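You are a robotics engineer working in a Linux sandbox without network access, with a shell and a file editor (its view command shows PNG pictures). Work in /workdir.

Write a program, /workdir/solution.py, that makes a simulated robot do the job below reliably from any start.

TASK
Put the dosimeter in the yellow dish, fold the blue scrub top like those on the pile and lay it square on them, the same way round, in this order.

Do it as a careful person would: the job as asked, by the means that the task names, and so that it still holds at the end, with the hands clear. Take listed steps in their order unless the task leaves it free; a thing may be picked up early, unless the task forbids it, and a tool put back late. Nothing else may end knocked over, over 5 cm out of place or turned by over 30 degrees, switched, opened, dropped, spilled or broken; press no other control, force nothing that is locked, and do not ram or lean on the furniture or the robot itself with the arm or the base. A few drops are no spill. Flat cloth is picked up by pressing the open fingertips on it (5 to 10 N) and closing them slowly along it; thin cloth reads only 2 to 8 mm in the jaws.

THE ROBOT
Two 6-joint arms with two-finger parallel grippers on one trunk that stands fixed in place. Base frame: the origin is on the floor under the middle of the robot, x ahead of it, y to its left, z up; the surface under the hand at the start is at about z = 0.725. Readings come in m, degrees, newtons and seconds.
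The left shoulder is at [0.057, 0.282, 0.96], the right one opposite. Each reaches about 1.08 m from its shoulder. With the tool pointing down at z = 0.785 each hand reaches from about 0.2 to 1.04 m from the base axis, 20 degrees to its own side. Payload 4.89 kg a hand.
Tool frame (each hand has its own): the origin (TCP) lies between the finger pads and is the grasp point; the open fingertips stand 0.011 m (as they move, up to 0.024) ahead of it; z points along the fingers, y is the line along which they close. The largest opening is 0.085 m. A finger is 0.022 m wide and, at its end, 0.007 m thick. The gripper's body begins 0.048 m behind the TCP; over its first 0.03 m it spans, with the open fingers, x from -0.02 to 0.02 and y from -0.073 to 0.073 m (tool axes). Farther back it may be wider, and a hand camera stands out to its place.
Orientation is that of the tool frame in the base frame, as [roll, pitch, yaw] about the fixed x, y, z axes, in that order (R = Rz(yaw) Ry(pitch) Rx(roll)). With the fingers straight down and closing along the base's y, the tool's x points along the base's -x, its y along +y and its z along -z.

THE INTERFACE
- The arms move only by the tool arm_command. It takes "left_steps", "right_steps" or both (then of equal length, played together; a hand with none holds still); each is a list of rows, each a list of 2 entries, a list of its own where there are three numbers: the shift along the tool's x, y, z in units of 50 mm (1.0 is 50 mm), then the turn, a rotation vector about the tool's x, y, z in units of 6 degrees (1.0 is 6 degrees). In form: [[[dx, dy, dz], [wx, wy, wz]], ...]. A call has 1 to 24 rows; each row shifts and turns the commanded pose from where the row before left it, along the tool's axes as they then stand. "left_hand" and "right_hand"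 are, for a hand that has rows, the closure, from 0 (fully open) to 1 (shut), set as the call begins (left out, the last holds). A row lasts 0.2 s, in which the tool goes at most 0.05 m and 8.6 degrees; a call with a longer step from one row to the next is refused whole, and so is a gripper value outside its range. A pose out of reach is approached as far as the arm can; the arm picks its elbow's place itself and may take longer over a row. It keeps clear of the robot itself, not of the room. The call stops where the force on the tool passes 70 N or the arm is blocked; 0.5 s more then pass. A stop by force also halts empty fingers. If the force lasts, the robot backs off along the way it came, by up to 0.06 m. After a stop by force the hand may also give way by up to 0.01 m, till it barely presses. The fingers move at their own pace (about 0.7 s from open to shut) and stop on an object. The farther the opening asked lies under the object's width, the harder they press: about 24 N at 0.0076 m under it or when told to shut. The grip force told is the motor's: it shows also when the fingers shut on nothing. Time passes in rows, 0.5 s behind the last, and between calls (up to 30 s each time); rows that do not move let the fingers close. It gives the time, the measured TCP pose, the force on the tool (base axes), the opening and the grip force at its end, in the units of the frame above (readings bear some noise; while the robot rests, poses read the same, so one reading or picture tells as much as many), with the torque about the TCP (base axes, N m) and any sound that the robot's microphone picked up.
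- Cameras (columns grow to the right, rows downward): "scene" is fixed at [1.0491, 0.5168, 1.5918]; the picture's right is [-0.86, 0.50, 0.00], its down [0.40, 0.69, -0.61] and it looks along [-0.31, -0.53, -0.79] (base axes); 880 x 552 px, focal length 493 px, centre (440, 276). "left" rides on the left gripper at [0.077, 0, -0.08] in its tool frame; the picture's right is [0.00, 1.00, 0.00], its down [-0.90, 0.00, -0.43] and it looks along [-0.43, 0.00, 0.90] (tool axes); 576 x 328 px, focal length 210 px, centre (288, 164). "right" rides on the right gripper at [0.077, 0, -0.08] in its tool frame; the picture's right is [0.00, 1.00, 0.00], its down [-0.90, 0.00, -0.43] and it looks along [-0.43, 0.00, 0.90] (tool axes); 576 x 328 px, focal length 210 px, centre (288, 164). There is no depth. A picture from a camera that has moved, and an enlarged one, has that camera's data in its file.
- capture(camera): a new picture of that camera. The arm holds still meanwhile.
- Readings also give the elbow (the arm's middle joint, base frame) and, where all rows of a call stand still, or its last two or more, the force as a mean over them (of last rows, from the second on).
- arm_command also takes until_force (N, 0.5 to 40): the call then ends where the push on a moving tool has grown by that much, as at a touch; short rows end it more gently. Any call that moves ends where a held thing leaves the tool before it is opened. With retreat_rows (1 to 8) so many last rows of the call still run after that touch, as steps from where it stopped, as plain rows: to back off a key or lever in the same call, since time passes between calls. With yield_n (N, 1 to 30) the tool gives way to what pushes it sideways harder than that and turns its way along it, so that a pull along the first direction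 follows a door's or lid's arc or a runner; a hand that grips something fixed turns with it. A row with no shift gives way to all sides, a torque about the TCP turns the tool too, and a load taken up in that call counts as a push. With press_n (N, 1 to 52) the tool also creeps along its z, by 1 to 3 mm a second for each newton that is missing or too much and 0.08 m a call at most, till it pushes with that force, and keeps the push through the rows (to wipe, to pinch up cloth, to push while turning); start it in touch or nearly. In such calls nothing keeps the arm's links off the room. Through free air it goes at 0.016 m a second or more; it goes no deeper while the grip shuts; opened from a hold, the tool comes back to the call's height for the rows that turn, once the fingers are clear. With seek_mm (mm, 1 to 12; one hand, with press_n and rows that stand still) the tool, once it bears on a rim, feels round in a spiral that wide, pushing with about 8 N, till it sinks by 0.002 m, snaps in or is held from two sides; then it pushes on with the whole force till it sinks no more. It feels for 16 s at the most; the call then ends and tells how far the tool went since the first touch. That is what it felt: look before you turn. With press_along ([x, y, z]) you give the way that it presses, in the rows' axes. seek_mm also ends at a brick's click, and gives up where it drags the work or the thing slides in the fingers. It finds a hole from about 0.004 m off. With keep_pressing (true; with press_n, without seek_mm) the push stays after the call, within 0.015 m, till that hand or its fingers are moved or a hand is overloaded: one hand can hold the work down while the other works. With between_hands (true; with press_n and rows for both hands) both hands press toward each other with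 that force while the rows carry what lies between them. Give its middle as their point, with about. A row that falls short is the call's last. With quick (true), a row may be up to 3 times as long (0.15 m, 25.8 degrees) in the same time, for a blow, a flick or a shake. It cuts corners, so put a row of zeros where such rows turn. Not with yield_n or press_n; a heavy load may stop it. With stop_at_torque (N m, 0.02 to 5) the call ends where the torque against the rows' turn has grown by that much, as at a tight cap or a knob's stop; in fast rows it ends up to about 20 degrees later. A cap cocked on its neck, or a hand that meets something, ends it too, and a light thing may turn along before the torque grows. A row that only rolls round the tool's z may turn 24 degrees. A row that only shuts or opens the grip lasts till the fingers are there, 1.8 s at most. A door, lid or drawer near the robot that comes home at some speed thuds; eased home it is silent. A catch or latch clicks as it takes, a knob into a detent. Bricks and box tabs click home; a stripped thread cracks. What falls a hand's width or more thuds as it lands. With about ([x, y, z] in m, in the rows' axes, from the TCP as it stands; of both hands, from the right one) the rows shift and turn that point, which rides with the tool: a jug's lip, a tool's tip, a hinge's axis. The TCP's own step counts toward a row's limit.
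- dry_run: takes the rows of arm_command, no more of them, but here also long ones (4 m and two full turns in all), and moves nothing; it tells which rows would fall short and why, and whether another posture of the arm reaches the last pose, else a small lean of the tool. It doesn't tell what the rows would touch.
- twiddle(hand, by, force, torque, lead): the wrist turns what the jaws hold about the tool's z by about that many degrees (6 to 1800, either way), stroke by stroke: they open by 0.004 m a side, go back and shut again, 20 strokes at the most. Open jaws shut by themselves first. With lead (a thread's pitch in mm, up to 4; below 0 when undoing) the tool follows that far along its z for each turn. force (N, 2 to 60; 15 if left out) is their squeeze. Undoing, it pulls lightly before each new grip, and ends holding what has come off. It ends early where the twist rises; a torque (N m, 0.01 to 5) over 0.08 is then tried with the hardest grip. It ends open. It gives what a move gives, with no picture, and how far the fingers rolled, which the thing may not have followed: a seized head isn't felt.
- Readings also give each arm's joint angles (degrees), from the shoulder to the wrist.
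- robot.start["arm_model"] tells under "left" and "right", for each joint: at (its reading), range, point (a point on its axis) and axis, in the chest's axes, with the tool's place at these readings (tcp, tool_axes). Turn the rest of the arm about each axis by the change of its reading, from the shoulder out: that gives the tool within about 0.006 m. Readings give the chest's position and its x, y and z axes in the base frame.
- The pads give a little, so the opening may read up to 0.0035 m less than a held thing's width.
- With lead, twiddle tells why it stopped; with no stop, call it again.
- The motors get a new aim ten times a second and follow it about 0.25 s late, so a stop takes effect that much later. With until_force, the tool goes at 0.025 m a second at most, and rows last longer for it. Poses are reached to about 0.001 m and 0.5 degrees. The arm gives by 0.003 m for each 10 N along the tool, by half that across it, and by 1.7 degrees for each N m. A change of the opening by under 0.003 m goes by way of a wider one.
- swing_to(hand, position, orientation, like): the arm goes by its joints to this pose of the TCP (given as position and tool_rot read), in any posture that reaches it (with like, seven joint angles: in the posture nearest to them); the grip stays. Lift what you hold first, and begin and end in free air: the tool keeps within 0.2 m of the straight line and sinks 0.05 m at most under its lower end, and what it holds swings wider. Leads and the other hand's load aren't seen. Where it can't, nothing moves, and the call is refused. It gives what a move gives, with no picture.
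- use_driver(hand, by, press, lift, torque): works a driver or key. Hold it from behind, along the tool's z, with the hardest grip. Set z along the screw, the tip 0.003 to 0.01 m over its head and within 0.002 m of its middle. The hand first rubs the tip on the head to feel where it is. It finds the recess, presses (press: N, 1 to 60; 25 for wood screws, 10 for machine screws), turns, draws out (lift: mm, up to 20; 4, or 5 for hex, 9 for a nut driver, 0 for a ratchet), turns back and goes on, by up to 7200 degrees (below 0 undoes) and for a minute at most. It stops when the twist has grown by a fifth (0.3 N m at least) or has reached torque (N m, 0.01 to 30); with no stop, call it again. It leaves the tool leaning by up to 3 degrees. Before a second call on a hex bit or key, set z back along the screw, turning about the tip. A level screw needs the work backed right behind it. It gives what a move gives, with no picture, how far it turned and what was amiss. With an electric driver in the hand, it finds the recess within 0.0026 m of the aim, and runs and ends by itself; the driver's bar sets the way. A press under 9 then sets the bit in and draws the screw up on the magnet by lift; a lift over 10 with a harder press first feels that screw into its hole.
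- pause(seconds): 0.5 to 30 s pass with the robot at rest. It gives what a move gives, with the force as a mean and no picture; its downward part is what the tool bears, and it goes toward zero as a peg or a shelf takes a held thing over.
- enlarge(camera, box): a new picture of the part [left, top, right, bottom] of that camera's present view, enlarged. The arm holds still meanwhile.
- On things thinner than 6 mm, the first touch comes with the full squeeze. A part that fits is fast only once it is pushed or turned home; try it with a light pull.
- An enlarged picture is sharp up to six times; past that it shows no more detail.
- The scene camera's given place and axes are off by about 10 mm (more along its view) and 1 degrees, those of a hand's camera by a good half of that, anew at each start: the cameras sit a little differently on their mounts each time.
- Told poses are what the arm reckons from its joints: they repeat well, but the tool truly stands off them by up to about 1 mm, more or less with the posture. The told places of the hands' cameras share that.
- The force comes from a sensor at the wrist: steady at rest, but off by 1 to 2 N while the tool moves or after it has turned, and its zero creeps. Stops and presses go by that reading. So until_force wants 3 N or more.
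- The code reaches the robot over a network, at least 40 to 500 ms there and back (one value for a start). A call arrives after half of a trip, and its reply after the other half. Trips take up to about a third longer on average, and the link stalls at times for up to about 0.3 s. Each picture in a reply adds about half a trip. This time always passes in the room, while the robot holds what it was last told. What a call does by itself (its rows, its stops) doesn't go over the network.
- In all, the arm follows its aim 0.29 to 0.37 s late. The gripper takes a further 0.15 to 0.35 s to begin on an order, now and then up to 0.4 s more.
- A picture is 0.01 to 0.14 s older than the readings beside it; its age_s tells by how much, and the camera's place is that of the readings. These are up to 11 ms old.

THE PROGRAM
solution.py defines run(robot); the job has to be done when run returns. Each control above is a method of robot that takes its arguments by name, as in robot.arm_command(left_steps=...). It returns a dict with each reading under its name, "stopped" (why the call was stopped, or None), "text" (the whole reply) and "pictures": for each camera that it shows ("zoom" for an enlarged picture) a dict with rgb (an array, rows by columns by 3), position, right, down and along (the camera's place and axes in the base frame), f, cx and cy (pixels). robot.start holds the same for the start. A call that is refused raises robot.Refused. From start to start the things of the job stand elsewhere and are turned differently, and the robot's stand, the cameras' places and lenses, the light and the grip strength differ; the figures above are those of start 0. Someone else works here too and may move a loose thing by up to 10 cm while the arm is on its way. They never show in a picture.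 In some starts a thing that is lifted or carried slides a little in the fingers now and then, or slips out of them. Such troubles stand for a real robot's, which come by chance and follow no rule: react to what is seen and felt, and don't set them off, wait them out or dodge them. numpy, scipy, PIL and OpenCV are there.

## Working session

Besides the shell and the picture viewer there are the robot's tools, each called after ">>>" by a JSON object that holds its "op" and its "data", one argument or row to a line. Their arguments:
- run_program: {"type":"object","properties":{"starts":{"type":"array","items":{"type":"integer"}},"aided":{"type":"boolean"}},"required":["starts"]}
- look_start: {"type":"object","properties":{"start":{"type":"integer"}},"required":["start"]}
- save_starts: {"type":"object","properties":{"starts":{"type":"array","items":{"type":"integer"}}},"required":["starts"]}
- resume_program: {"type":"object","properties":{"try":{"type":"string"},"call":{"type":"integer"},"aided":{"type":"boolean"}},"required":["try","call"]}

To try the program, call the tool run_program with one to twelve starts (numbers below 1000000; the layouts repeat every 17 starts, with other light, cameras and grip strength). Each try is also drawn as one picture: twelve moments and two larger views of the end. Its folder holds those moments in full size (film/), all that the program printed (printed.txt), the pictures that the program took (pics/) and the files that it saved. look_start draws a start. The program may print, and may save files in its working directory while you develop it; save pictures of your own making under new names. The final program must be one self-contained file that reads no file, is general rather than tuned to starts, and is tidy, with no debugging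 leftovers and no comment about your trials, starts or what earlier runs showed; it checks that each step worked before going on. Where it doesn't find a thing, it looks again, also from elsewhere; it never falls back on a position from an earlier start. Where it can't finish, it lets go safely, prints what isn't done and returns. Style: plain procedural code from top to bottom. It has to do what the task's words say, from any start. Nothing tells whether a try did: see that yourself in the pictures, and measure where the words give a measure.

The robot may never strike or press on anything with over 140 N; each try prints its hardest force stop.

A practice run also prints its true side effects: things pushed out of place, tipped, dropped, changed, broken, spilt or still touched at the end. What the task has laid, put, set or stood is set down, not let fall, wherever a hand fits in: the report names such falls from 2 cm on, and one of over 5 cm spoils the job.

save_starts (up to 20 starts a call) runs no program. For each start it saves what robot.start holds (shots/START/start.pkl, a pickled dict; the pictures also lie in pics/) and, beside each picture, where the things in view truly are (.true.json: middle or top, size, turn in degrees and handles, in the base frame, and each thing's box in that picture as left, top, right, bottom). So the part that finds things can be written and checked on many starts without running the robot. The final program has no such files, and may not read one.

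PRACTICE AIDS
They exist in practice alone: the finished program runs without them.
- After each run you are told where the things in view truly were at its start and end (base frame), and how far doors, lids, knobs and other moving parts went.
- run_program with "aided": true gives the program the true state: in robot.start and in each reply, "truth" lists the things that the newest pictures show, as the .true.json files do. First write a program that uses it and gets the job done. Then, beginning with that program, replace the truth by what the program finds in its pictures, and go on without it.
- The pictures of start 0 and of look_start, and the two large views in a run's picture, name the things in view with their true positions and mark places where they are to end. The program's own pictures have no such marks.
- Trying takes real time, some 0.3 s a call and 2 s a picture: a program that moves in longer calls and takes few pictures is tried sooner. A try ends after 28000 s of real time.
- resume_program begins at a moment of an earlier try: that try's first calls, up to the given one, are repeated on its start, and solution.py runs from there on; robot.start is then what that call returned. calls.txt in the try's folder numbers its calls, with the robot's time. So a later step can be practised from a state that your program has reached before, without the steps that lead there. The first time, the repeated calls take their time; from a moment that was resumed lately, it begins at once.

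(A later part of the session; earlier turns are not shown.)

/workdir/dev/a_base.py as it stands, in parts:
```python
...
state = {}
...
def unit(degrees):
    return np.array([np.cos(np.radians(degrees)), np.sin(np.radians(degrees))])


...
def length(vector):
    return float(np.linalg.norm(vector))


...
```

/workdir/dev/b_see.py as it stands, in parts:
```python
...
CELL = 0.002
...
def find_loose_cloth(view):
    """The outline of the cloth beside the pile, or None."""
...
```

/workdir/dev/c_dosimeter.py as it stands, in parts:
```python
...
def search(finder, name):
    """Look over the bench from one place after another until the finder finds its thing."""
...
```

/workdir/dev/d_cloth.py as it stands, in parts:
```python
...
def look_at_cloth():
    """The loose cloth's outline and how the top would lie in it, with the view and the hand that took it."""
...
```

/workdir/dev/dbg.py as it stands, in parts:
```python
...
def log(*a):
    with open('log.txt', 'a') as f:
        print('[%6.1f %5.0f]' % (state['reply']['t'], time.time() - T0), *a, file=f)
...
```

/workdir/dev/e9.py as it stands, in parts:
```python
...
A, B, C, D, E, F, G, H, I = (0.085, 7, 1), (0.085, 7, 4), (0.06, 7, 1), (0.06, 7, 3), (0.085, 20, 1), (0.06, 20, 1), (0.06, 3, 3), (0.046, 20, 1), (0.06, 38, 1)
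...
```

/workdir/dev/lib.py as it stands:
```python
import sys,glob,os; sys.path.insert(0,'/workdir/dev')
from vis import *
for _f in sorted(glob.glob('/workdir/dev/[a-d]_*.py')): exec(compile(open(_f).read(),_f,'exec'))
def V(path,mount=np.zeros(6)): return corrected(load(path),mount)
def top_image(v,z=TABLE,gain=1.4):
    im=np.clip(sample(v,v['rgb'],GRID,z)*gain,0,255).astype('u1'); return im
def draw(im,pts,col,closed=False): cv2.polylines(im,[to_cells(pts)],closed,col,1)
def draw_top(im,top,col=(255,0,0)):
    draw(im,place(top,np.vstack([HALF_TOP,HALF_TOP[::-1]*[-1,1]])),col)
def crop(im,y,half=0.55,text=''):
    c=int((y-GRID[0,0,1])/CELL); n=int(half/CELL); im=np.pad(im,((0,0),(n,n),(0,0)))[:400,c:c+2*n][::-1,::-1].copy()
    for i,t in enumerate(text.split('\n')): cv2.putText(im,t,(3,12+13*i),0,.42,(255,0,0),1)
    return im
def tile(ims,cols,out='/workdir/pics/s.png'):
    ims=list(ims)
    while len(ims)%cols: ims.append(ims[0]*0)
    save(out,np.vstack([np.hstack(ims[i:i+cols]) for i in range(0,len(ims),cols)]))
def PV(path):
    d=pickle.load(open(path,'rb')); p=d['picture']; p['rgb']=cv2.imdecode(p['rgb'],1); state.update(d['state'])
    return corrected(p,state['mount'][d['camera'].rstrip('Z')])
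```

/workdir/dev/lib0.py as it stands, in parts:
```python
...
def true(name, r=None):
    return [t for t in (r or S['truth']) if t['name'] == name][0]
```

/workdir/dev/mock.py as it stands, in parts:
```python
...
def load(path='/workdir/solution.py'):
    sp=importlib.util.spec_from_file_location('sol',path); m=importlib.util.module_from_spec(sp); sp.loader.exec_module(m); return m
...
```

View /workdir/pics/s1.png

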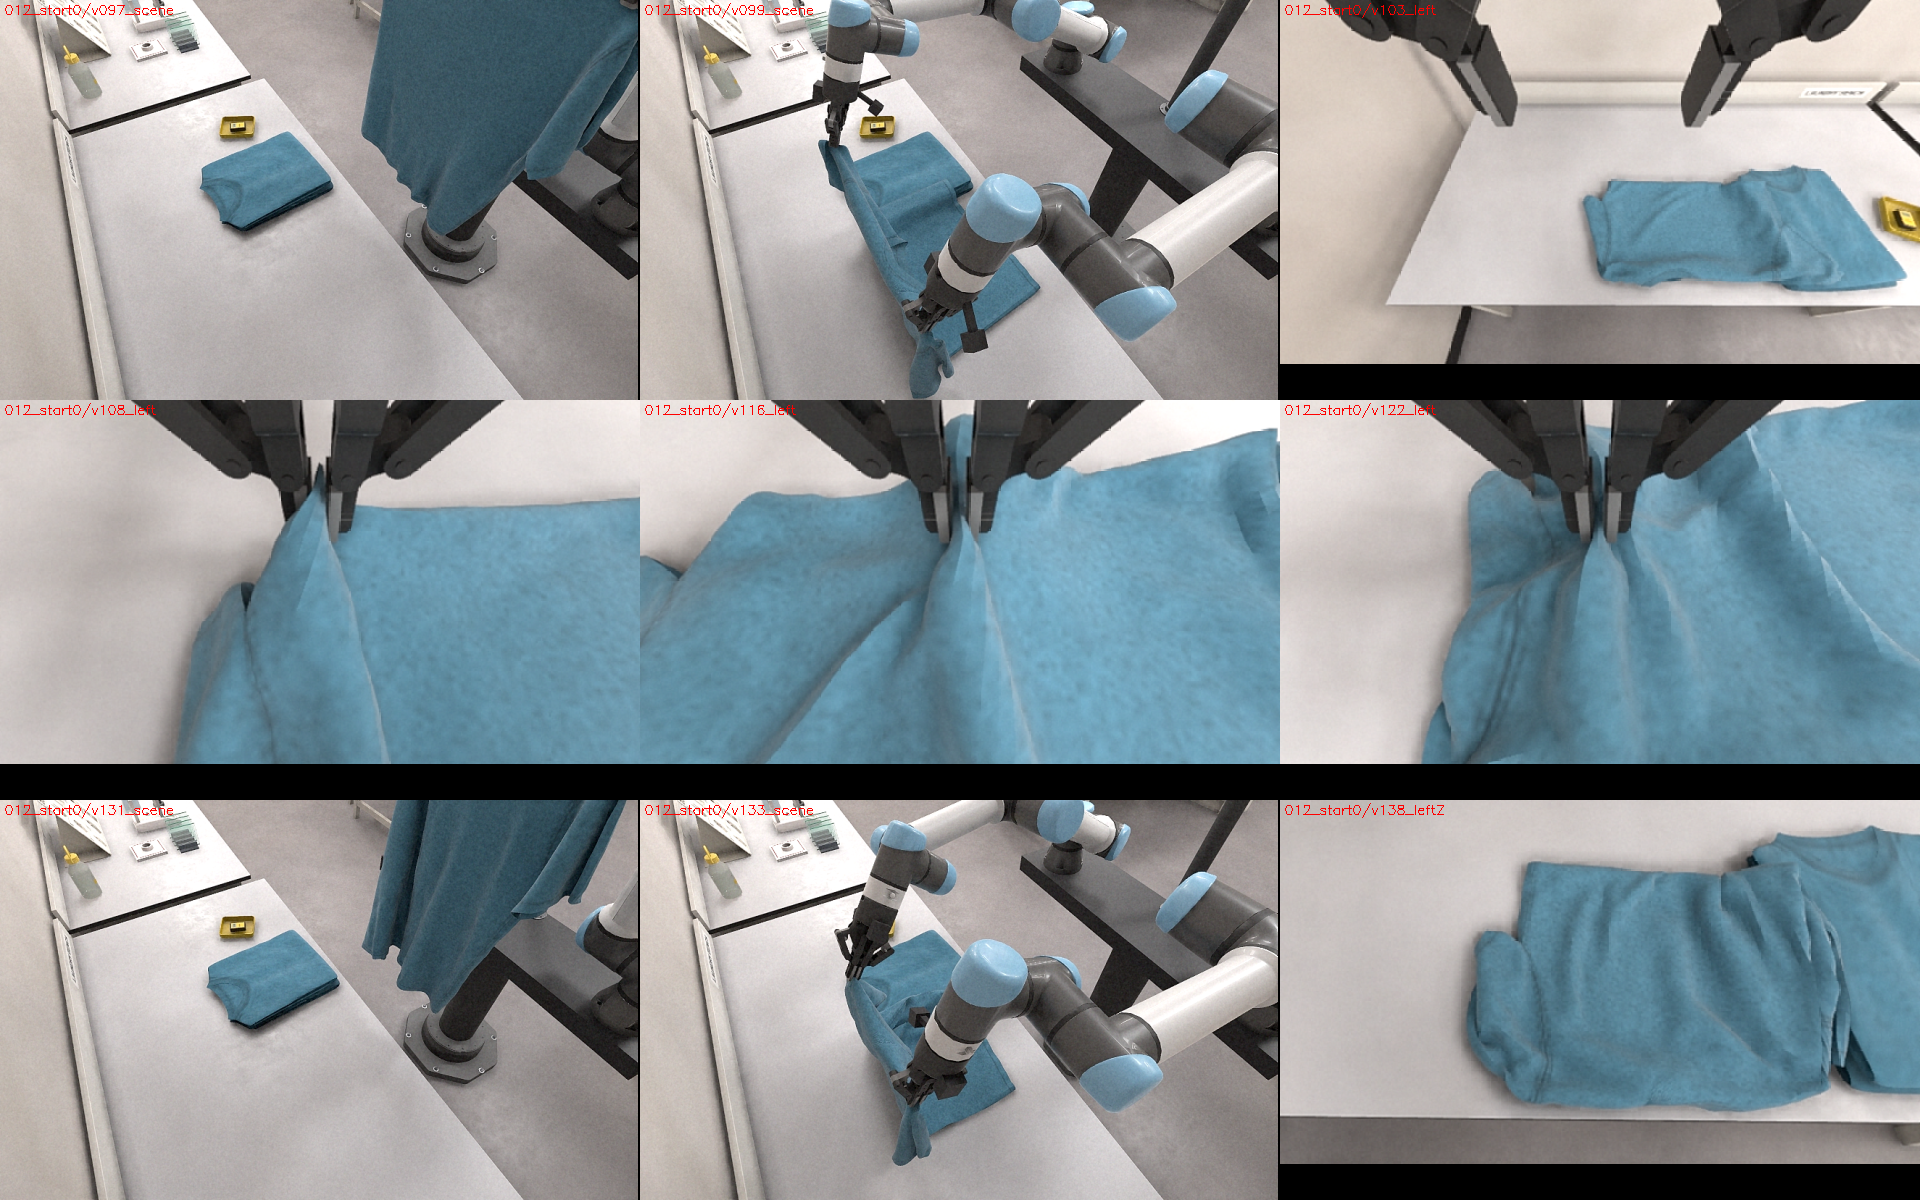

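View /workdir/pics/s2.png

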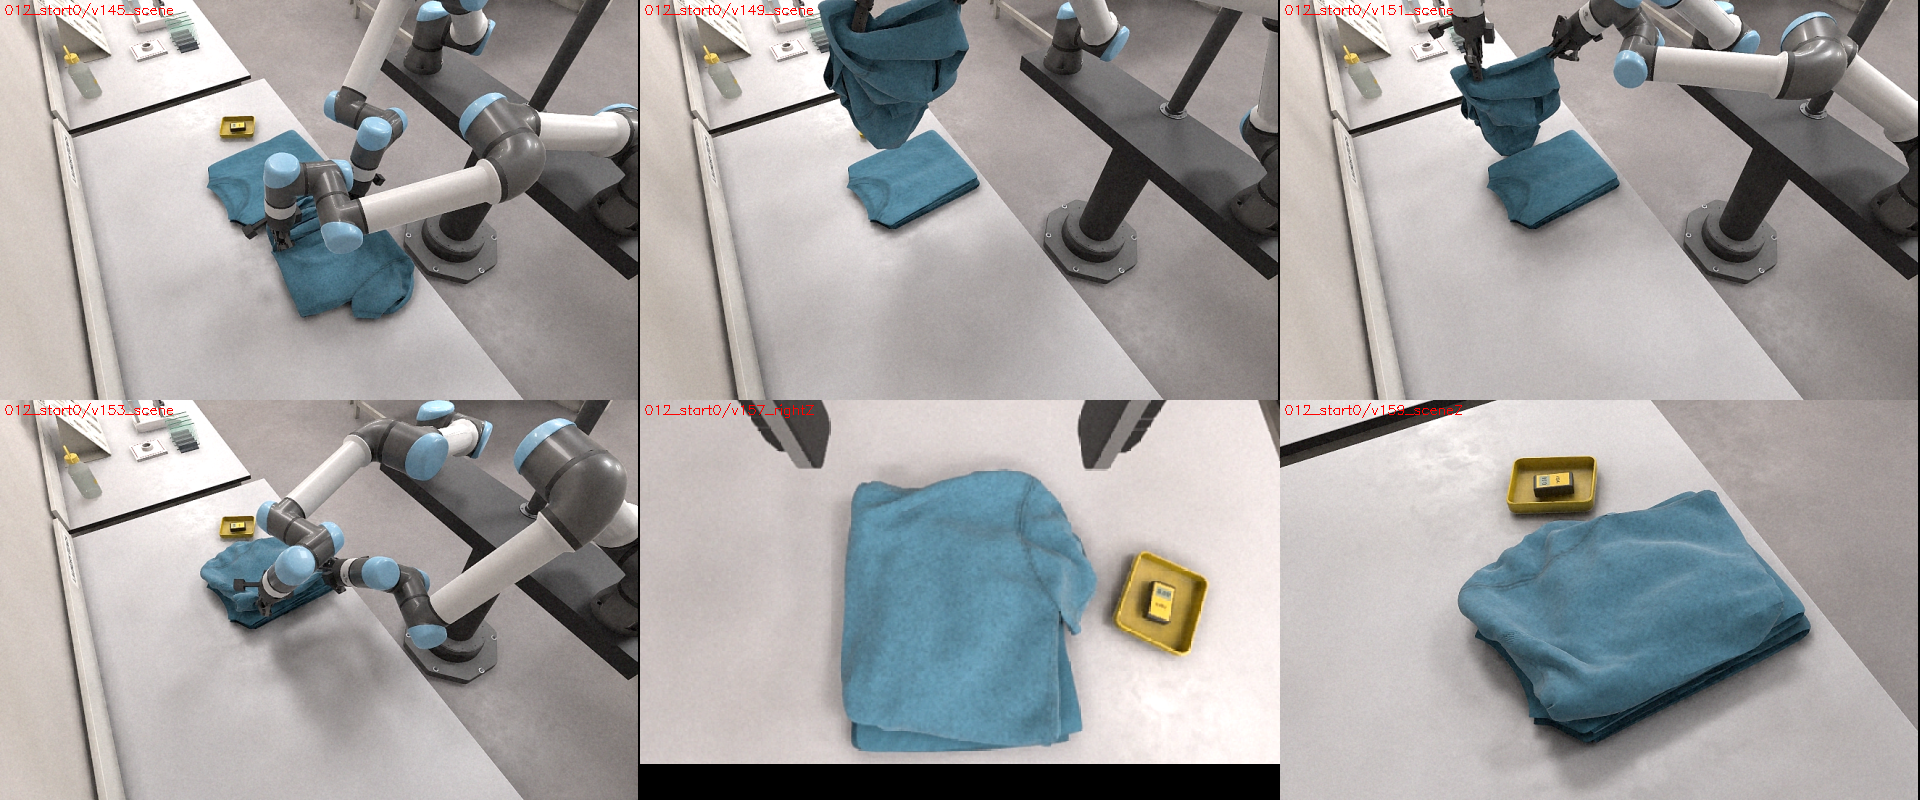

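View /workdir/pics/s3.png

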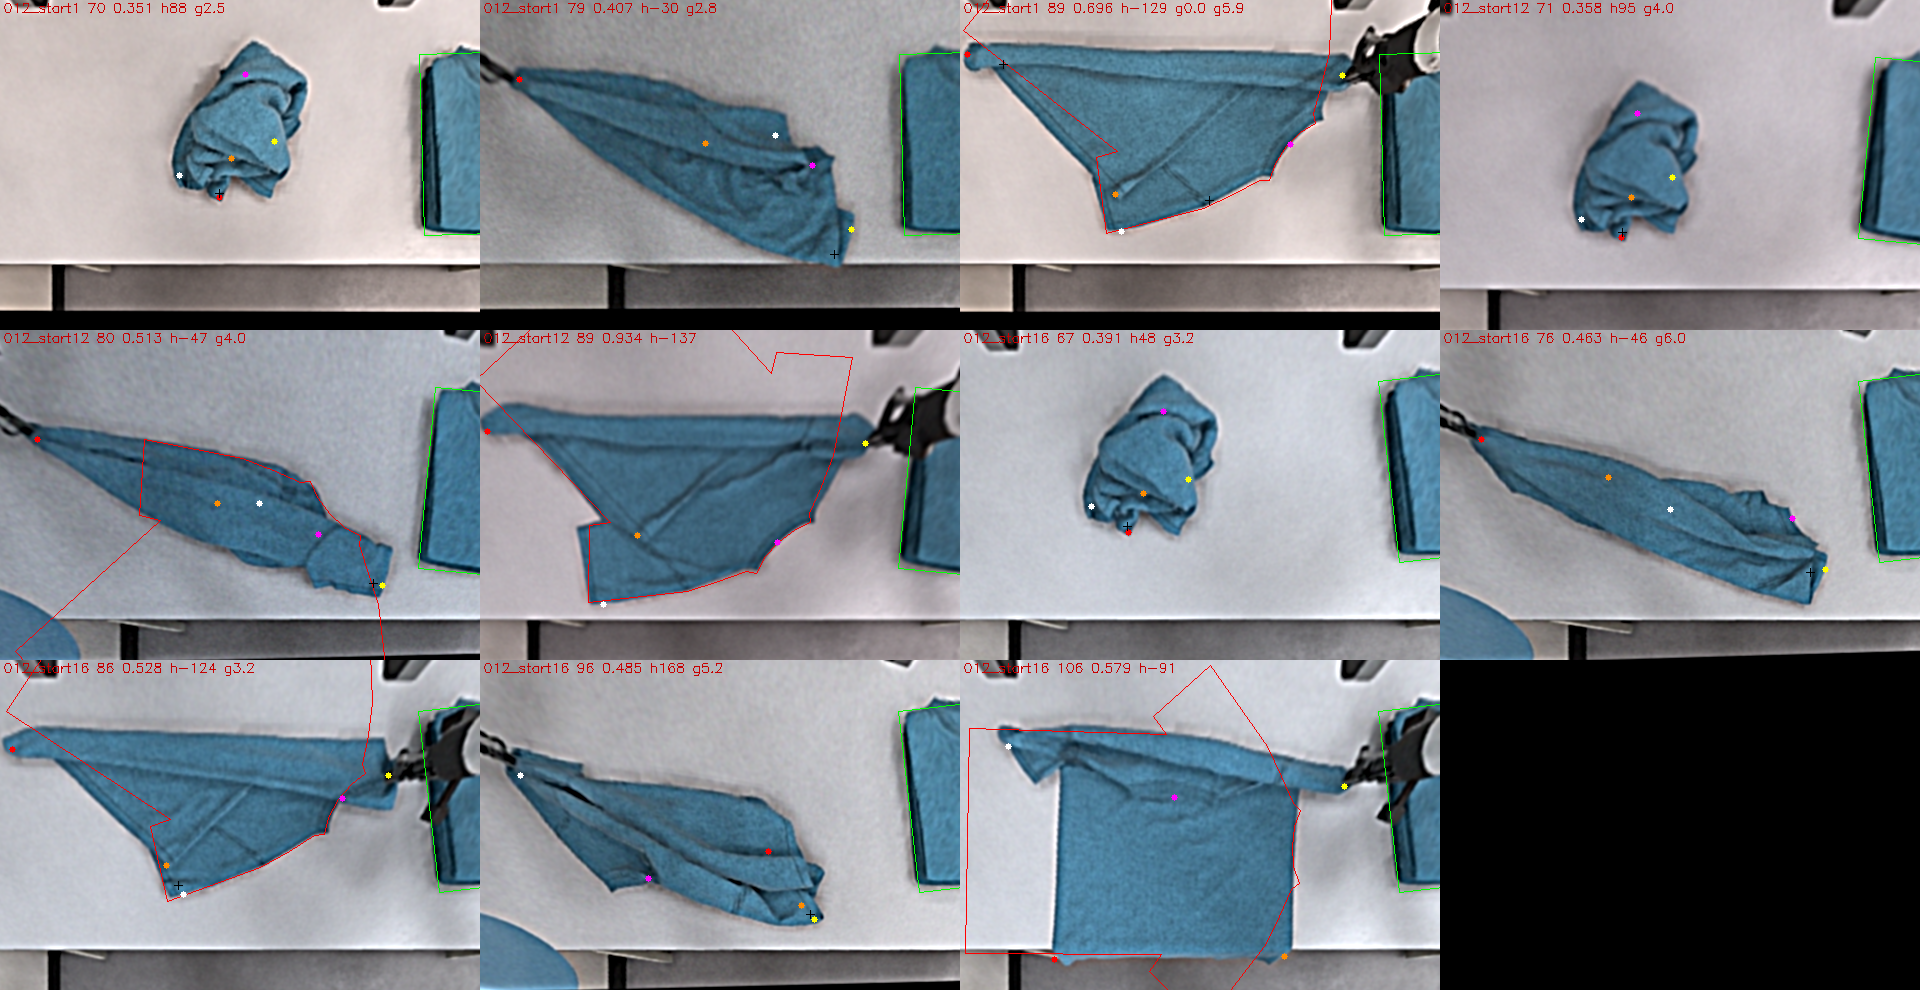

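View /workdir/pics/s.png

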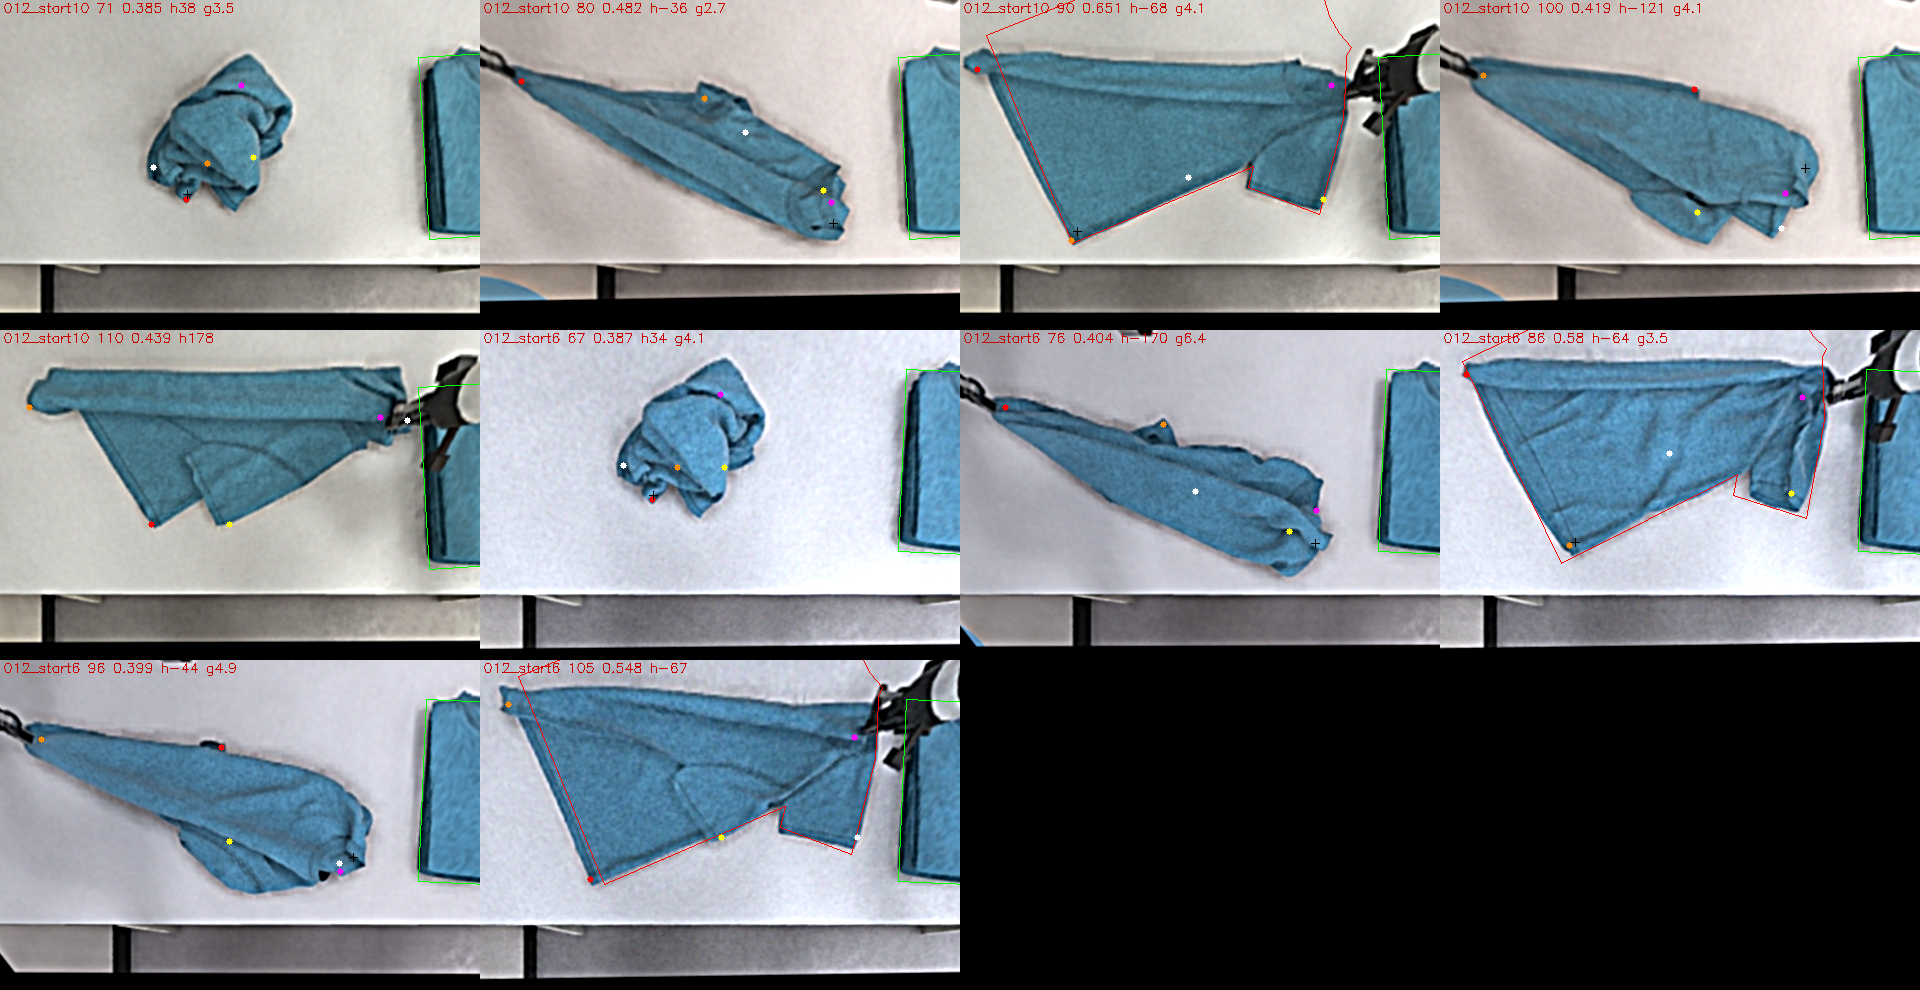

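```bash
cd /workdir; python3 - <<'E'
import pickle,glob,json
last=None
for p in sorted(glob.glob('runs/012_start0/v*.pkl')):
    t=pickle.load(open(p,'rb'))['state']['truth']
    k=[n for n in t if 'pile' in n or 'fold' in n]
    c=[t[n].get('centre') for n in k]
    if c!=last: print(p[-16:],k,c); last=c
print(t[k[0]]); print(list(t))
print(t['blue scrub top'])
L=json.load(open('dev/layouts.json'))
for k,v in L.items(): print(k,v)
E
for s in 0 1 12 16; do echo == $s; awk '/>> drag_over_edge/{f=1} f{print} /<< drag_over_edge/{exit}' runs/012_start$s/log.txt | grep -E "call|>> drag" | cut -c1-220; done; cat runs/012_start0/printed.txt | tail -5
```

```text
0/v002_right.pkl ['folded blue scrub top'] [[0.847, -0.222, 0.754]]
t0/v010_left.pkl ['folded blue scrub top'] [[0.851, -0.215, 0.734]]
0/v032_right.pkl ['folded blue scrub top'] [[0.847, -0.222, 0.754]]
0/v035_right.pkl ['folded blue scrub top'] [[0.851, -0.215, 0.734]]
t0/v116_left.pkl ['folded blue scrub top'] [[0.826, -0.219, 0.754]]
0/v133_scene.pkl ['folded blue scrub top'] [[0.829, -0.21, 0.734]]
0/v145_scene.pkl ['folded blue scrub top'] [[0.826, -0.219, 0.754]]
0/v151_scene.pkl ['folded blue scrub top'] [[0.829, -0.21, 0.734]]
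{'name': 'folded blue scrub top', 'centre': [0.829, -0.21, 0.734], 'size': [0.286, 0.372, 0.02], 'yaw': -87.0, 'tilt': 0, 'foot_top_z': [0.721, 0.747]}
['yellow dish', 'folded blue scrub top', 'blue scrub top', 'dosimeter dish', 'dosimeter']
{'name': 'blue scrub top', 'centre': [0.83, -0.211, 0.778], 'corners': [[0.658, -0.335, 0.782], [0.999, -0.344, 0.767], [0.973, -0.079, 0.788], [0.678, -0.101, 0.796]], 'top_z': 0.812, 'own_corners': [[0.909, -0.292, 0.774], [0.869, -0.353, 0.765], [0.87, -0.408, 0.726], [0.822, -0.266, 0.78]], 'lies_open': 0.3, 'neck': [0.93, -0.176, 0.785]}
0 {'c': [0.847, -0.222], 'yaw': 4.0, 'dish': [0.823, -0.502, 0.729], 'dos': [0.78, 0.084, 0.733], 'top': [0.915, 0.372, 0.764], 'xe': 0.61}
1 {'c': [0.854, -0.203], 'yaw': 2.0, 'dish': [0.819, -0.467, 0.729], 'dos': [0.769, 0.104, 0.733], 'top': [0.869, 0.298, 0.764], 'xe': 0.61}
2 {'c': [0.815, -0.097], 'yaw': 3.0, 'dish': [0.765, -0.341, 0.729], 'dos': [0.772, 0.157, 0.733], 'top': [0.78, 0.382, 0.764], 'xe': 0.56}
3 {'c': [0.82, -0.289], 'yaw': -2.0, 'dish': [0.789, -0.549, 0.729], 'dos': [0.783, -0.059, 0.733], 'top': [0.799, 0.213, 0.764], 'xe': 0.56}
4 {'c': [0.786, -0.095], 'yaw': -2.0, 'dish': [0.657, -0.351, 0.729], 'dos': [0.672, 0.161, 0.733], 'top': [0.86, 0.448, 0.764], 'xe': 0.56}
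5 {'c': [0.927, -0.194], 'yaw': -2.0, 'dish': [0.778, -0.438, 0.729], 'dos': [0.744, 0.053, 0.733], 'top': [0.879, 0.447, 0.764], 'xe': 0.61}
7 {'c': [0.822, -0.468], 'yaw': -5.0, 'dish': [0.761, -0.738, 0.729], 'dos': [0.713, -0.181, 0.733], 'top': [0.86, 0.034, 0.764], 'xe': 0.56}
8 {'c': [0.793, -0.143], 'yaw': 1.0, 'dish': [0.697, -0.382, 0.729], 'dos': [0.675, 0.074, 0.733], 'top': [0.892, 0.46, 0.764], 'xe': 0.56}
9 {'c': [0.912, -0.308], 'yaw': -5.0, 'dish': [0.66, -0.578, 0.729], 'dos': [0.644, -0.092, 0.733], 'top': [0.893, 0.21, 0.764], 'xe': 0.56}
10 {'c': [0.854, -0.153], 'yaw': 4.0, 'dish': [0.808, -0.393, 0.729], 'dos': [0.849, 0.108, 0.733], 'top': [0.853, 0.39, 0.764], 'xe': 0.61}
12 {'c': [0.833, -0.094], 'yaw': -5.0, 'dish': [0.766, -0.356, 0.729], 'dos': [0.747, 0.132, 0.733], 'top': [0.792, 0.503, 0.764], 'xe': 0.56}
13 {'c': [0.828, -0.488], 'yaw': -3.0, 'dish': [0.672, -0.759, 0.729], 'dos': [0.765, -0.252, 0.733], 'top': [0.847, 0.021, 0.764], 'xe': 0.56}
14 {'c': [0.871, -0.14], 'yaw': 6.0, 'dish': [0.76, -0.39, 0.729], 'dos': [0.804, 0.18, 0.733], 'top': [0.948, 0.441, 0.764], 'xe': 0.61}
15 {'c': [0.785, -0.094], 'yaw': 3.0, 'dish': [0.709, -0.34, 0.729], 'dos': [0.653, 0.169, 0.733], 'top': [0.884, 0.52, 0.764], 'xe': 0.56}
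6 {'c': [0.87, -0.21], 'yaw': 3, 'xe': 0.61}
11 {'c': [0.9, -0.17], 'yaw': 1, 'xe': 0.66}
16 {'c': [0.86, -0.075], 'yaw': 2, 'xe': 0.56}
== 0
[ 118.5   472] >> drag_over_edge 0.62 0.45
[ 123.6   543] call84 16r 5.1s l [0.511, 0.65, 1.346, 0, 0, 156] F[2.4, 2.3, -4.8] g0.0035 r [0.509, 0.028, 1.344, 4, 4, 28] F[0.1, 1.3, -0.5] g0.0033 {'quick': True} 
[ 127.3   595] call85 22r 3.7s r [0.508, -0.034, 1.343, 4, 4, 28] F[0.0, 2.7, -0.5] g0.0033 {'until_force': 3} STOP stopped in row 15 (right hand): the force on the tool changed by as much as was asked; the commanded pos
[ 133.4   659] call86 24r 6.1s l [1.032, 0.648, 0.776, 23, 5, 152] F[2.0, 0.7, -4.0] g0.0035 r [0.974, -0.005, 0.801, 24, 11, 23] F[-0.2, 0.8, 0.3] g0.0033  
[ 134.6   675] call87 1r 1.2s l [1.029, 0.648, 0.764, 23, 5, 151] F[2.6, 0.7, -3.5] g0.0035 r [0.967, -0.005, 0.765, 22, 10, 23] F[0.0, 1.0, 0.2] g0.0033  
== 1
[ 133.9   605] >> drag_over_edge 0.712 0.45
[ 138.5   658] call83 16r 4.6s l [0.508, 0.751, 1.345, 0, 0, 168] F[-0.4, 1.3, -0.2] g0.0020 r [0.511, 0.043, 1.344, 4, 4, 152] F[5.0, 2.4, -1.3] g0.0028 {'quick': True} 
[ 142.9   695] call84 22r 4.4s r [0.511, -0.033, 1.344, 4, 4, 152] F[-0.1, 2.5, -0.3] g0.0028 {'until_force': 3} STOP stopped in row 17 (right hand): the force on the tool changed by as much as was asked; the commanded p
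[ 149.2   755] call85 24r 6.3s l [1.003, 0.76, 0.785, 25, 9, 165] F[-0.1, 0.8, 1.2] g0.0025 r [0.971, 0.007, 0.799, 26, 12, 149] F[0.8, 1.5, -1.0] g0.0028  
[ 150.5   768] call86 1r 1.3s l [0.997, 0.76, 0.764, 23, 8, 165] F[-0.5, 1.0, 1.7] g0.0025 r [0.963, 0.008, 0.764, 22, 10, 149] F[0.3, 0.9, 0.2] g0.0028  
== 12
[ 110.1   563] >> drag_over_edge 0.727 0.45
[ 114.2   613] call84 16r 4.1s l [0.458, 0.884, 1.345, 0, 0, 164] F[-0.5, -4.4, 2.2] g0.0028 r [0.461, 0.158, 1.344, 10, 15, 146] F[1.4, 2.1, -0.7] g0.0036 {'quick': True} 
[ 118.8   660] call85 22r 4.6s r [0.461, 0.069, 1.343, 10, 15, 146] F[-0.2, 2.7, -1.0] g0.0036 {'until_force': 3} STOP stopped in row 20 (right hand): the force on the tool changed by as much as was asked; the commanded 
[ 124.6   726] call86 23r 5.8s l [0.933, 0.907, 0.763, 21, 12, 161] F[1.1, -4.1, 5.0] g0.0028 r [0.897, 0.125, 0.762, 20, 13, 143] F[0.7, 1.4, 0.7] g0.0036  
== 16
[ 133.0   583] >> drag_over_edge 0.706 0.45
[ 137.7   646] call80 16r 4.7s l [0.461, 0.889, 1.348, 0, 0, 2] F[0.7, -1.5, -0.6] g0.0028 r [0.456, 0.179, 1.344, 10, 15, 4] F[1.5, 1.5, -0.2] g0.0056 {'quick': True} 
[ 141.7   690] call81 22r 4.0s r [0.457, 0.115, 1.344, 10, 15, 4] F[0.4, 2.6, -1.4] g0.0056 {'until_force': 3} STOP stopped in row 15 (right hand): the force on the tool changed by as much as was asked; the commanded pos
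[ 147.9   769] call82 24r 6.2s l [0.947, 0.889, 0.791, 23, 12, -2] F[0.2, -2.3, 0.3] g0.0028 r [0.896, 0.146, 0.806, 23, 16, 0] F[0.2, -0.1, -0.5] g0.0052  
[ 149.4   786] call83 1r 1.5s l [0.942, 0.889, 0.766, 21, 11, -2] F[1.3, -2.4, 0.9] g0.0028 r [0.883, 0.147, 0.764, 20, 14, -1] F[0.0, 0.0, -0.3] g0.0056  
```

```bash
cd /workdir; awk '/>> lay_on_pile/{f=1} f{print}' runs/012_start0/log.txt | grep -E "call|peek" | cut -c1-200; echo; grep -E "call(7[0-9]|8[0-9]) " runs/012_start0/log.txt | cut -c1-120
```

```text
[ 258.8  1684] call139 12r 4.5s l [0.877, 0.031, 0.868, 6, 0, -180] F[-3.0, -3.6, 4.2] g0.0851 r [0.664, 0.002, 0.868, 12, 0, 0] F[-1.2, -1.7, 0.6] g0.0851 {'quick': True} 
[ 260.9  1697] call140 6r 2.1s l [0.906, 0.02, 0.742, 6, 0, -180] F[-3.5, -3.6, 10.5] g0.0860 r [0.693, 0.02, 0.744, 12, -1, 0] F[-0.7, -3.4, 10.9] g0.0856  
[ 263.0  1726] call141 2r 2.1s l [0.906, 0.019, 0.749, 6, -1, -180] F[-3.1, -4.4, 8.7] g0.0645 r [0.692, 0.02, 0.751, 12, -1, 0] F[1.7, -2.5, 10.8] g0.0649 {'press_n': 7} 
[ 265.4  1754] call142 2r 2.4s l [0.904, 0.019, 0.754, 6, 0, -180] F[-2.1, -3.7, 8.3] g0.0425 r [0.69, 0.019, 0.756, 13, 0, 0] F[0.9, -2.4, 8.5] g0.0416 {'press_n': 7} 
[ 267.4  1781] call143 2r 2.0s l [0.904, 0.02, 0.756, 6, -1, -180] F[-3.2, -3.7, 7.7] g0.0211 r [0.69, 0.02, 0.758, 13, 0, 0] F[0.1, -2.9, 8.3] g0.0216 {'press_n': 7} 
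[ 270.2  1816] call144 2r 2.8s l [0.904, 0.019, 0.757, 6, 0, -180] F[-3.4, -3.7, 6.8] g0.0097 r [0.69, 0.019, 0.758, 12, 0, 0] F[0.6, -1.0, 7.5] g0.0092 {'press_n': 7} 
[ 270.2  1816] peek pinched
[ 277.1  1892] call146 24r 6.9s l [0.898, 0.155, 1.28, 31, -46, -177] F[-4.2, -1.9, -1.4] g0.0088 r [0.689, 0.135, 1.282, 22, 19, -21] F[-1.9, -1.2, -1.9] g0.0084  
[ 283.0  1957] call147 24r 5.9s l [0.778, 0.097, 1.298, 17, -8, -80] F[-1.4, -2.5, 0.0] g0.0084 r [0.811, -0.113, 1.296, 22, 9, 72] F[-0.3, 0.6, -0.2] g0.0079  
[ 287.4  2015] call148 17r 4.4s l [0.686, -0.132, 1.297, 31, -28, 4] F[2.8, -0.6, -4.0] g0.0084 r [0.893, -0.129, 1.295, 33, 12, 156] F[-1.4, 0.1, 0.8] g0.0079  
[ 287.4  2015] peek hang
[ 291.9  2075] call150 15r 4.5s l [0.7, -0.382, 1.055, 30, -37, 4] F[1.8, -1.4, -2.8] g0.0084 r [0.92, -0.382, 1.059, 7, 0, 155] F[-0.9, 0.2, 0.2] g0.0077  
[ 291.9  2075] peek bottom
[ 296.2  2137] call152 14r 4.3s l [0.69, -0.11, 0.801, 7, -49, 3] F[0.4, -2.8, 0.5] g0.0084 r [0.898, -0.1, 0.81, 12, -29, 155] F[2.5, -2.2, 3.3] g0.0077  
[ 296.2  2137] peek laid
[ 299.9  2178] call154 9r 3.7s l [0.671, -0.068, 0.926, 7, -49, 4] F[0.0, -1.9, -0.8] g0.0323 r [0.874, -0.088, 0.943, 11, -29, 155] F[2.7, 0.0, 0.5] g0.0317  
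[ 303.2  2182] call155 12r 3.3s l [0.419, 0.42, 1.083, 0, 0, 0] F[-0.1, -1.0, -0.1] g0.0851 r [0.789, -0.228, 1.162, -4, 1, 0] F[-0.7, -1.1, 0.1] g0.0851 {'quick': True} 

[  85.0    96] call70 1r 2.3s r [0.42, -0.42, 1.084, 0, 0, 0] F[0.2, -0.4, 0.4] g0.0851 l [0.63, 0.35, 1.265, 9, 0, 0] F
[  88.3   101] call72 7r 3.3s l [0.764, 0.356, 0.876, 0, 0, -88] F[-2.2, -2.3, 2.9] g0.0361 {'quick': True} 
[  90.4   114] call73 6r 2.1s l [0.797, 0.354, 0.751, 1, 0, -88] F[-1.5, -2.2, 13.2] g0.0372  
[  93.1   154] call74 2r 2.7s l [0.796, 0.353, 0.754, 0, 0, -88] F[-0.6, -3.0, 7.6] g0.0044 {'press_n': 7} 
[  99.0   247] call75 24r 5.9s l [0.672, -0.065, 1.538, 72, 3, 140] F[1.8, 0.6, -5.7] g0.0035 {'quick': True} 
[ 106.1   324] call77 24r 7.1s l [0.898, 0.488, 0.881, 0, 0, 140] F[1.7, 3.0, -4.3] g0.0035  
[ 108.3   349] call78 6r 2.2s l [0.965, 0.684, 0.77, 12, 3, 140] F[1.8, 2.7, -4.7] g0.0035  
[ 110.9   375] call79 7r 2.6s r [0.631, 0.069, 1.266, 10, 2, 0] F[0.4, -0.6, -0.2] g0.0851 {'quick': True} 
[ 113.7   406] call81 5r 2.8s r [0.766, 0.072, 0.876, 0, 0, 12] F[0.7, 0.2, 0.4] g0.0363 {'quick': True} 
[ 115.8   428] call82 6r 2.1s r [0.793, 0.09, 0.749, 0, 0, 12] F[-0.2, -0.5, 5.9] g0.0367  
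[ 118.5   472] call83 2r 2.7s r [0.794, 0.091, 0.751, 0, 0, 12] F[0.5, 0.5, 7.4] g0.0033 {'press_n': 7} 
[ 123.6   543] call84 16r 5.1s l [0.511, 0.65, 1.346, 0, 0, 156] F[2.4, 2.3, -4.8] g0.0035 r [0.509, 0.028, 1.344, 4, 4,
[ 127.3   595] call85 22r 3.7s r [0.508, -0.034, 1.343, 4, 4, 28] F[0.0, 2.7, -0.5] g0.0033 {'until_force': 3} STOP stop
[ 133.4   659] call86 24r 6.1s l [1.032, 0.648, 0.776, 23, 5, 152] F[2.0, 0.7, -4.0] g0.0035 r [0.974, -0.005, 0.801, 24
[ 134.6   675] call87 1r 1.2s l [1.029, 0.648, 0.764, 23, 5, 151] F[2.6, 0.7, -3.5] g0.0035 r [0.967, -0.005, 0.765, 22,
[ 138.6   714] call88 9r 4.0s l [0.996, 0.639, 0.9, 23, 5, 151] F[2.1, 2.2, -4.8] g0.0323  
[ 141.7   746] call89 11r 3.1s l [0.63, 0.349, 1.265, 9, 0, 0] F[-0.5, 0.5, -0.9] g0.0851 {'quick': True} 
```

```bash
cd /workdir; python3 dev/tops.py 4,2 runs/011_start*; python3 -c "
from PIL import Image; print(Image.open('/workdir/pics/s.png').size)"
```

```text
(1920, 990)
```

View /workdir/pics/s.png

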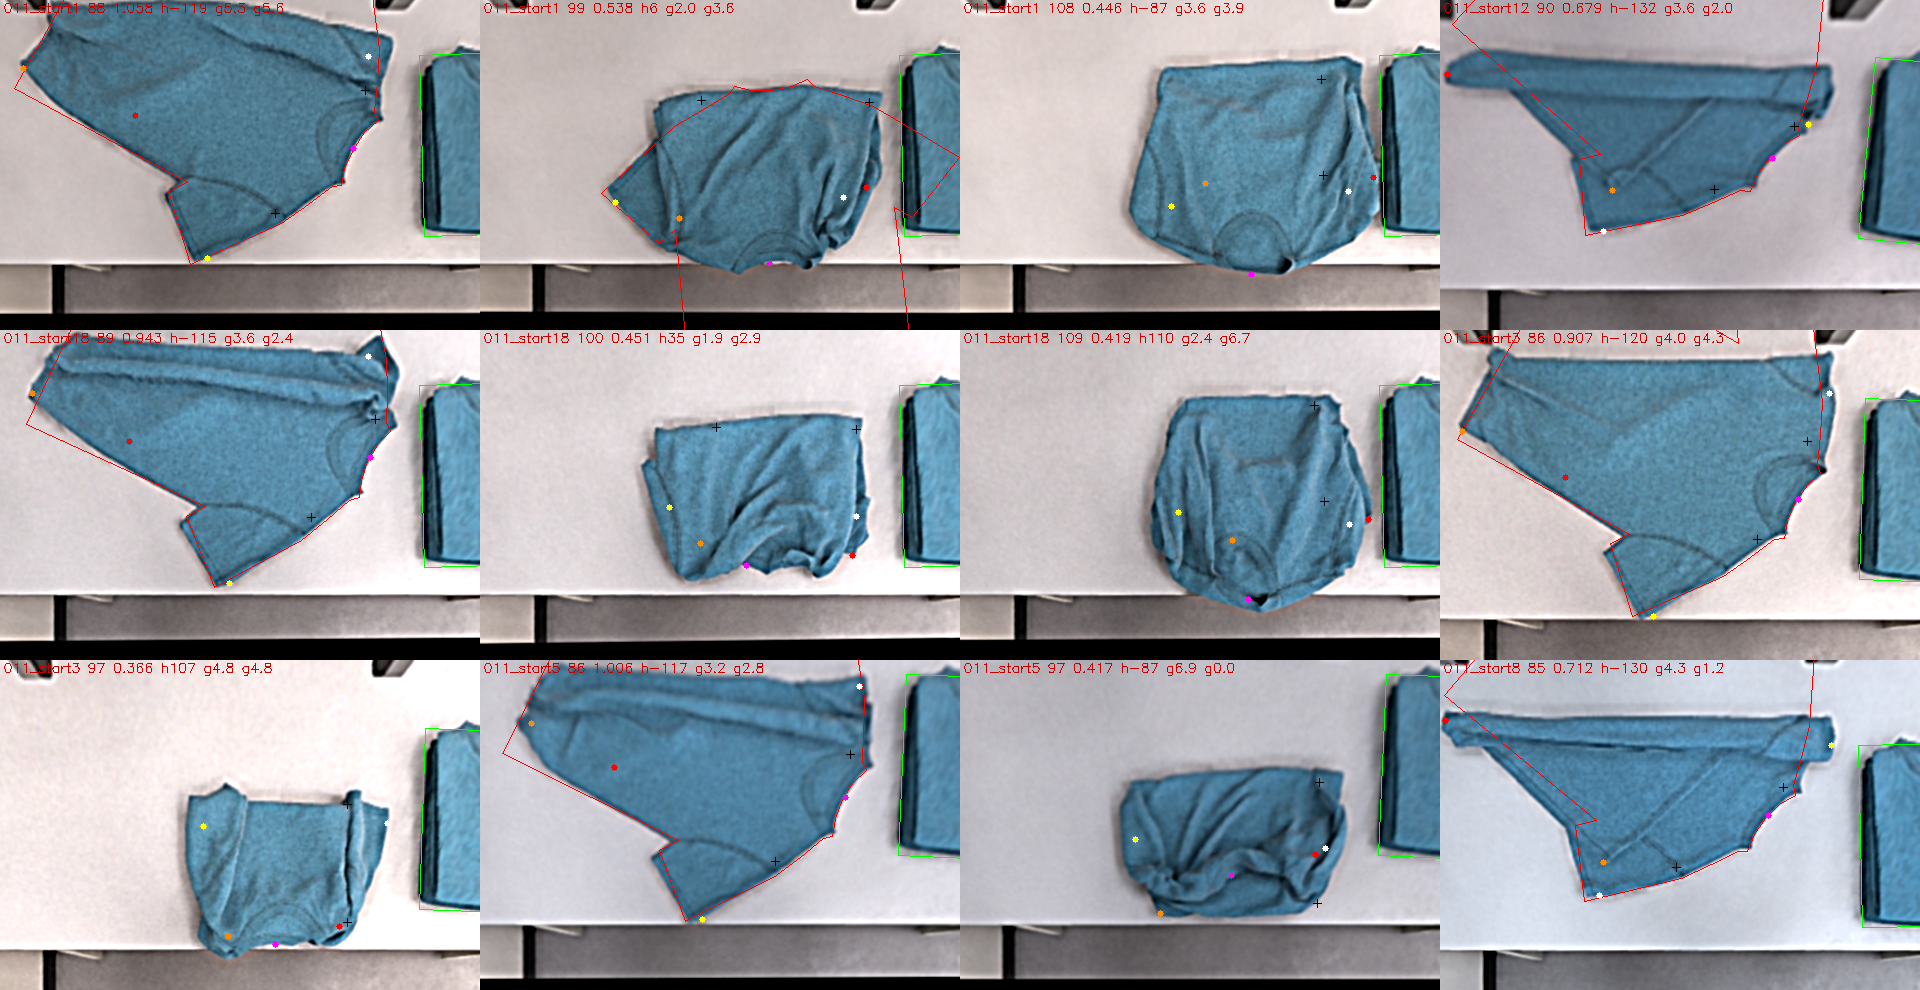

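```bash
cd /workdir; cat > /tmp/t1.py <<'E'
exec(open('/workdir/dev/lib.py').read())
import re,json
# heap rotation per layout
def kab(A,B):
    a,b=A-A.mean(0),B-B.mean(0); return np.degrees(np.arctan2((a[:,0]*b[:,1]-a[:,1]*b[:,0]).sum(),(a*b).sum()))
ref=None
def pts(t): return np.array(t['own_corners']+[t['neck']])[:,:2]
v=PV('runs/012_start0/v071_left.pkl'); ref=pts(state['truth']['blue scrub top']); tip0=np.array([0.783,0.353])
for d in sorted(glob.glob('shots/*'),key=lambda s:int(s.split('/')[-1])):
    for f in glob.glob(d+'/**/*.true.json',recursive=True):
        j=json.load(open(f)); j=j if isinstance(j,list) else j.get('things',j.get('truth'))
        t=[t for t in j if t['name']=='blue scrub top']
        if t: print(d,round(kab(ref,pts(t[0]))),end='; '); break
print()
for d in sorted(glob.glob('runs/01[012]_*')):
    txt=open(d+'/log.txt').read()
    m=re.search(r'>> look_at_cloth.*?pic(\d+) (left|right)',txt,re.S)
    v=PV(d+'/v%03d_%s.pkl'%(int(m[1]),m[2])); o=find_loose_cloth(v); P=pts(state['truth']['blue scrub top'])
    a=kab(ref,P); R=np.array([unit(a),unit(a+90)]); tip=(tip0-ref.mean(0))@R+P.mean(0)
    ok=[k for k in range(-270,-60,3) if length(o[np.argmax(o@unit(k))]-tip)<0.025]
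    res=[]
    for n in (8,12,16,20):
        b,af=np.roll(o,n,0)-o,np.roll(o,-n,0)-o
        s=np.where(af[:,0]*b[:,1]>af[:,1]*b[:,0],np.linalg.norm(b+af,axis=1),0)/(2*n*CELL)
        near=np.linalg.norm(o-tip,axis=1)<0.03
        res.append('%.2f/%.2f'%(s[near].max(),s[~near].max()))
    print(d,'rot %.0f'%a,ok[:1],ok[-1:],res)
E
python3 /tmp/t1.py
```

```text
shots/0 0; shots/1 15; shots/2 -8; shots/3 -12; shots/4 22; shots/5 32; shots/6 -6; shots/7 22; shots/8 13; shots/9 11; shots/10 1; shots/11 27; shots/12 20; shots/13 4; shots/14 9; shots/15 21; shots/16 10; 
runs/010_start0 rot 0 [-189] [-135] ['0.57/0.56', '0.61/0.62', '0.64/0.68', '0.67/0.70']
runs/010_start1 rot 15 [-174] [-126] ['0.60/0.55', '0.61/0.61', '0.63/0.67', '0.64/0.69']
runs/010_start12 rot 20 [-171] [-117] ['0.60/0.55', '0.64/0.61', '0.66/0.66', '0.66/0.69']
runs/010_start3 rot -12 [-201] [-147] ['0.58/0.58', '0.61/0.63', '0.65/0.68', '0.68/0.70']
runs/010_start5 rot 32 [-159] [-108] ['0.58/0.58', '0.63/0.64', '0.64/0.68', '0.66/0.68']
runs/010_start8 rot 13 [-177] [-123] ['0.61/0.56', '0.63/0.60', '0.66/0.65', '0.69/0.70']
runs/011_start1 rot 15 [-174] [-126] ['0.60/0.55', '0.62/0.60', '0.64/0.67', '0.65/0.69']
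runs/011_start12 rot 20 [-171] [-117] ['0.61/0.56', '0.63/0.61', '0.65/0.67', '0.66/0.69']
runs/011_start18 rot 15 [-174] [-126] ['0.59/0.60', '0.63/0.65', '0.65/0.69', '0.66/0.71']
runs/011_start3 rot -12 [-201] [-147] ['0.56/0.59', '0.60/0.62', '0.63/0.68', '0.67/0.71']
runs/011_start5 rot 32 [-159] [-108] ['0.58/0.54', '0.63/0.61', '0.66/0.66', '0.67/0.68']
runs/011_start8 rot 13 [-177] [-123] ['0.59/0.57', '0.62/0.63', '0.65/0.67', '0.69/0.71']
runs/012_start0 rot 0 [-189] [-135] ['0.52/0.52', '0.58/0.61', '0.62/0.67', '0.66/0.68']
runs/012_start1 rot 15 [-174] [-126] ['0.62/0.62', '0.64/0.65', '0.66/0.69', '0.66/0.71']
runs/012_start10 rot 1 [-189] [-138] ['0.58/0.58', '0.61/0.64', '0.64/0.69', '0.66/0.71']
runs/012_start12 rot 20 [-171] [-117] ['0.59/0.58', '0.62/0.63', '0.64/0.68', '0.66/0.70']
runs/012_start16 rot 10 [-180] [-126] ['0.55/0.58', '0.59/0.63', '0.62/0.69', '0.66/0.71']
runs/012_start6 rot -6 [-195] [-141] ['0.58/0.57', '0.62/0.61', '0.64/0.67', '0.67/0.71']
```

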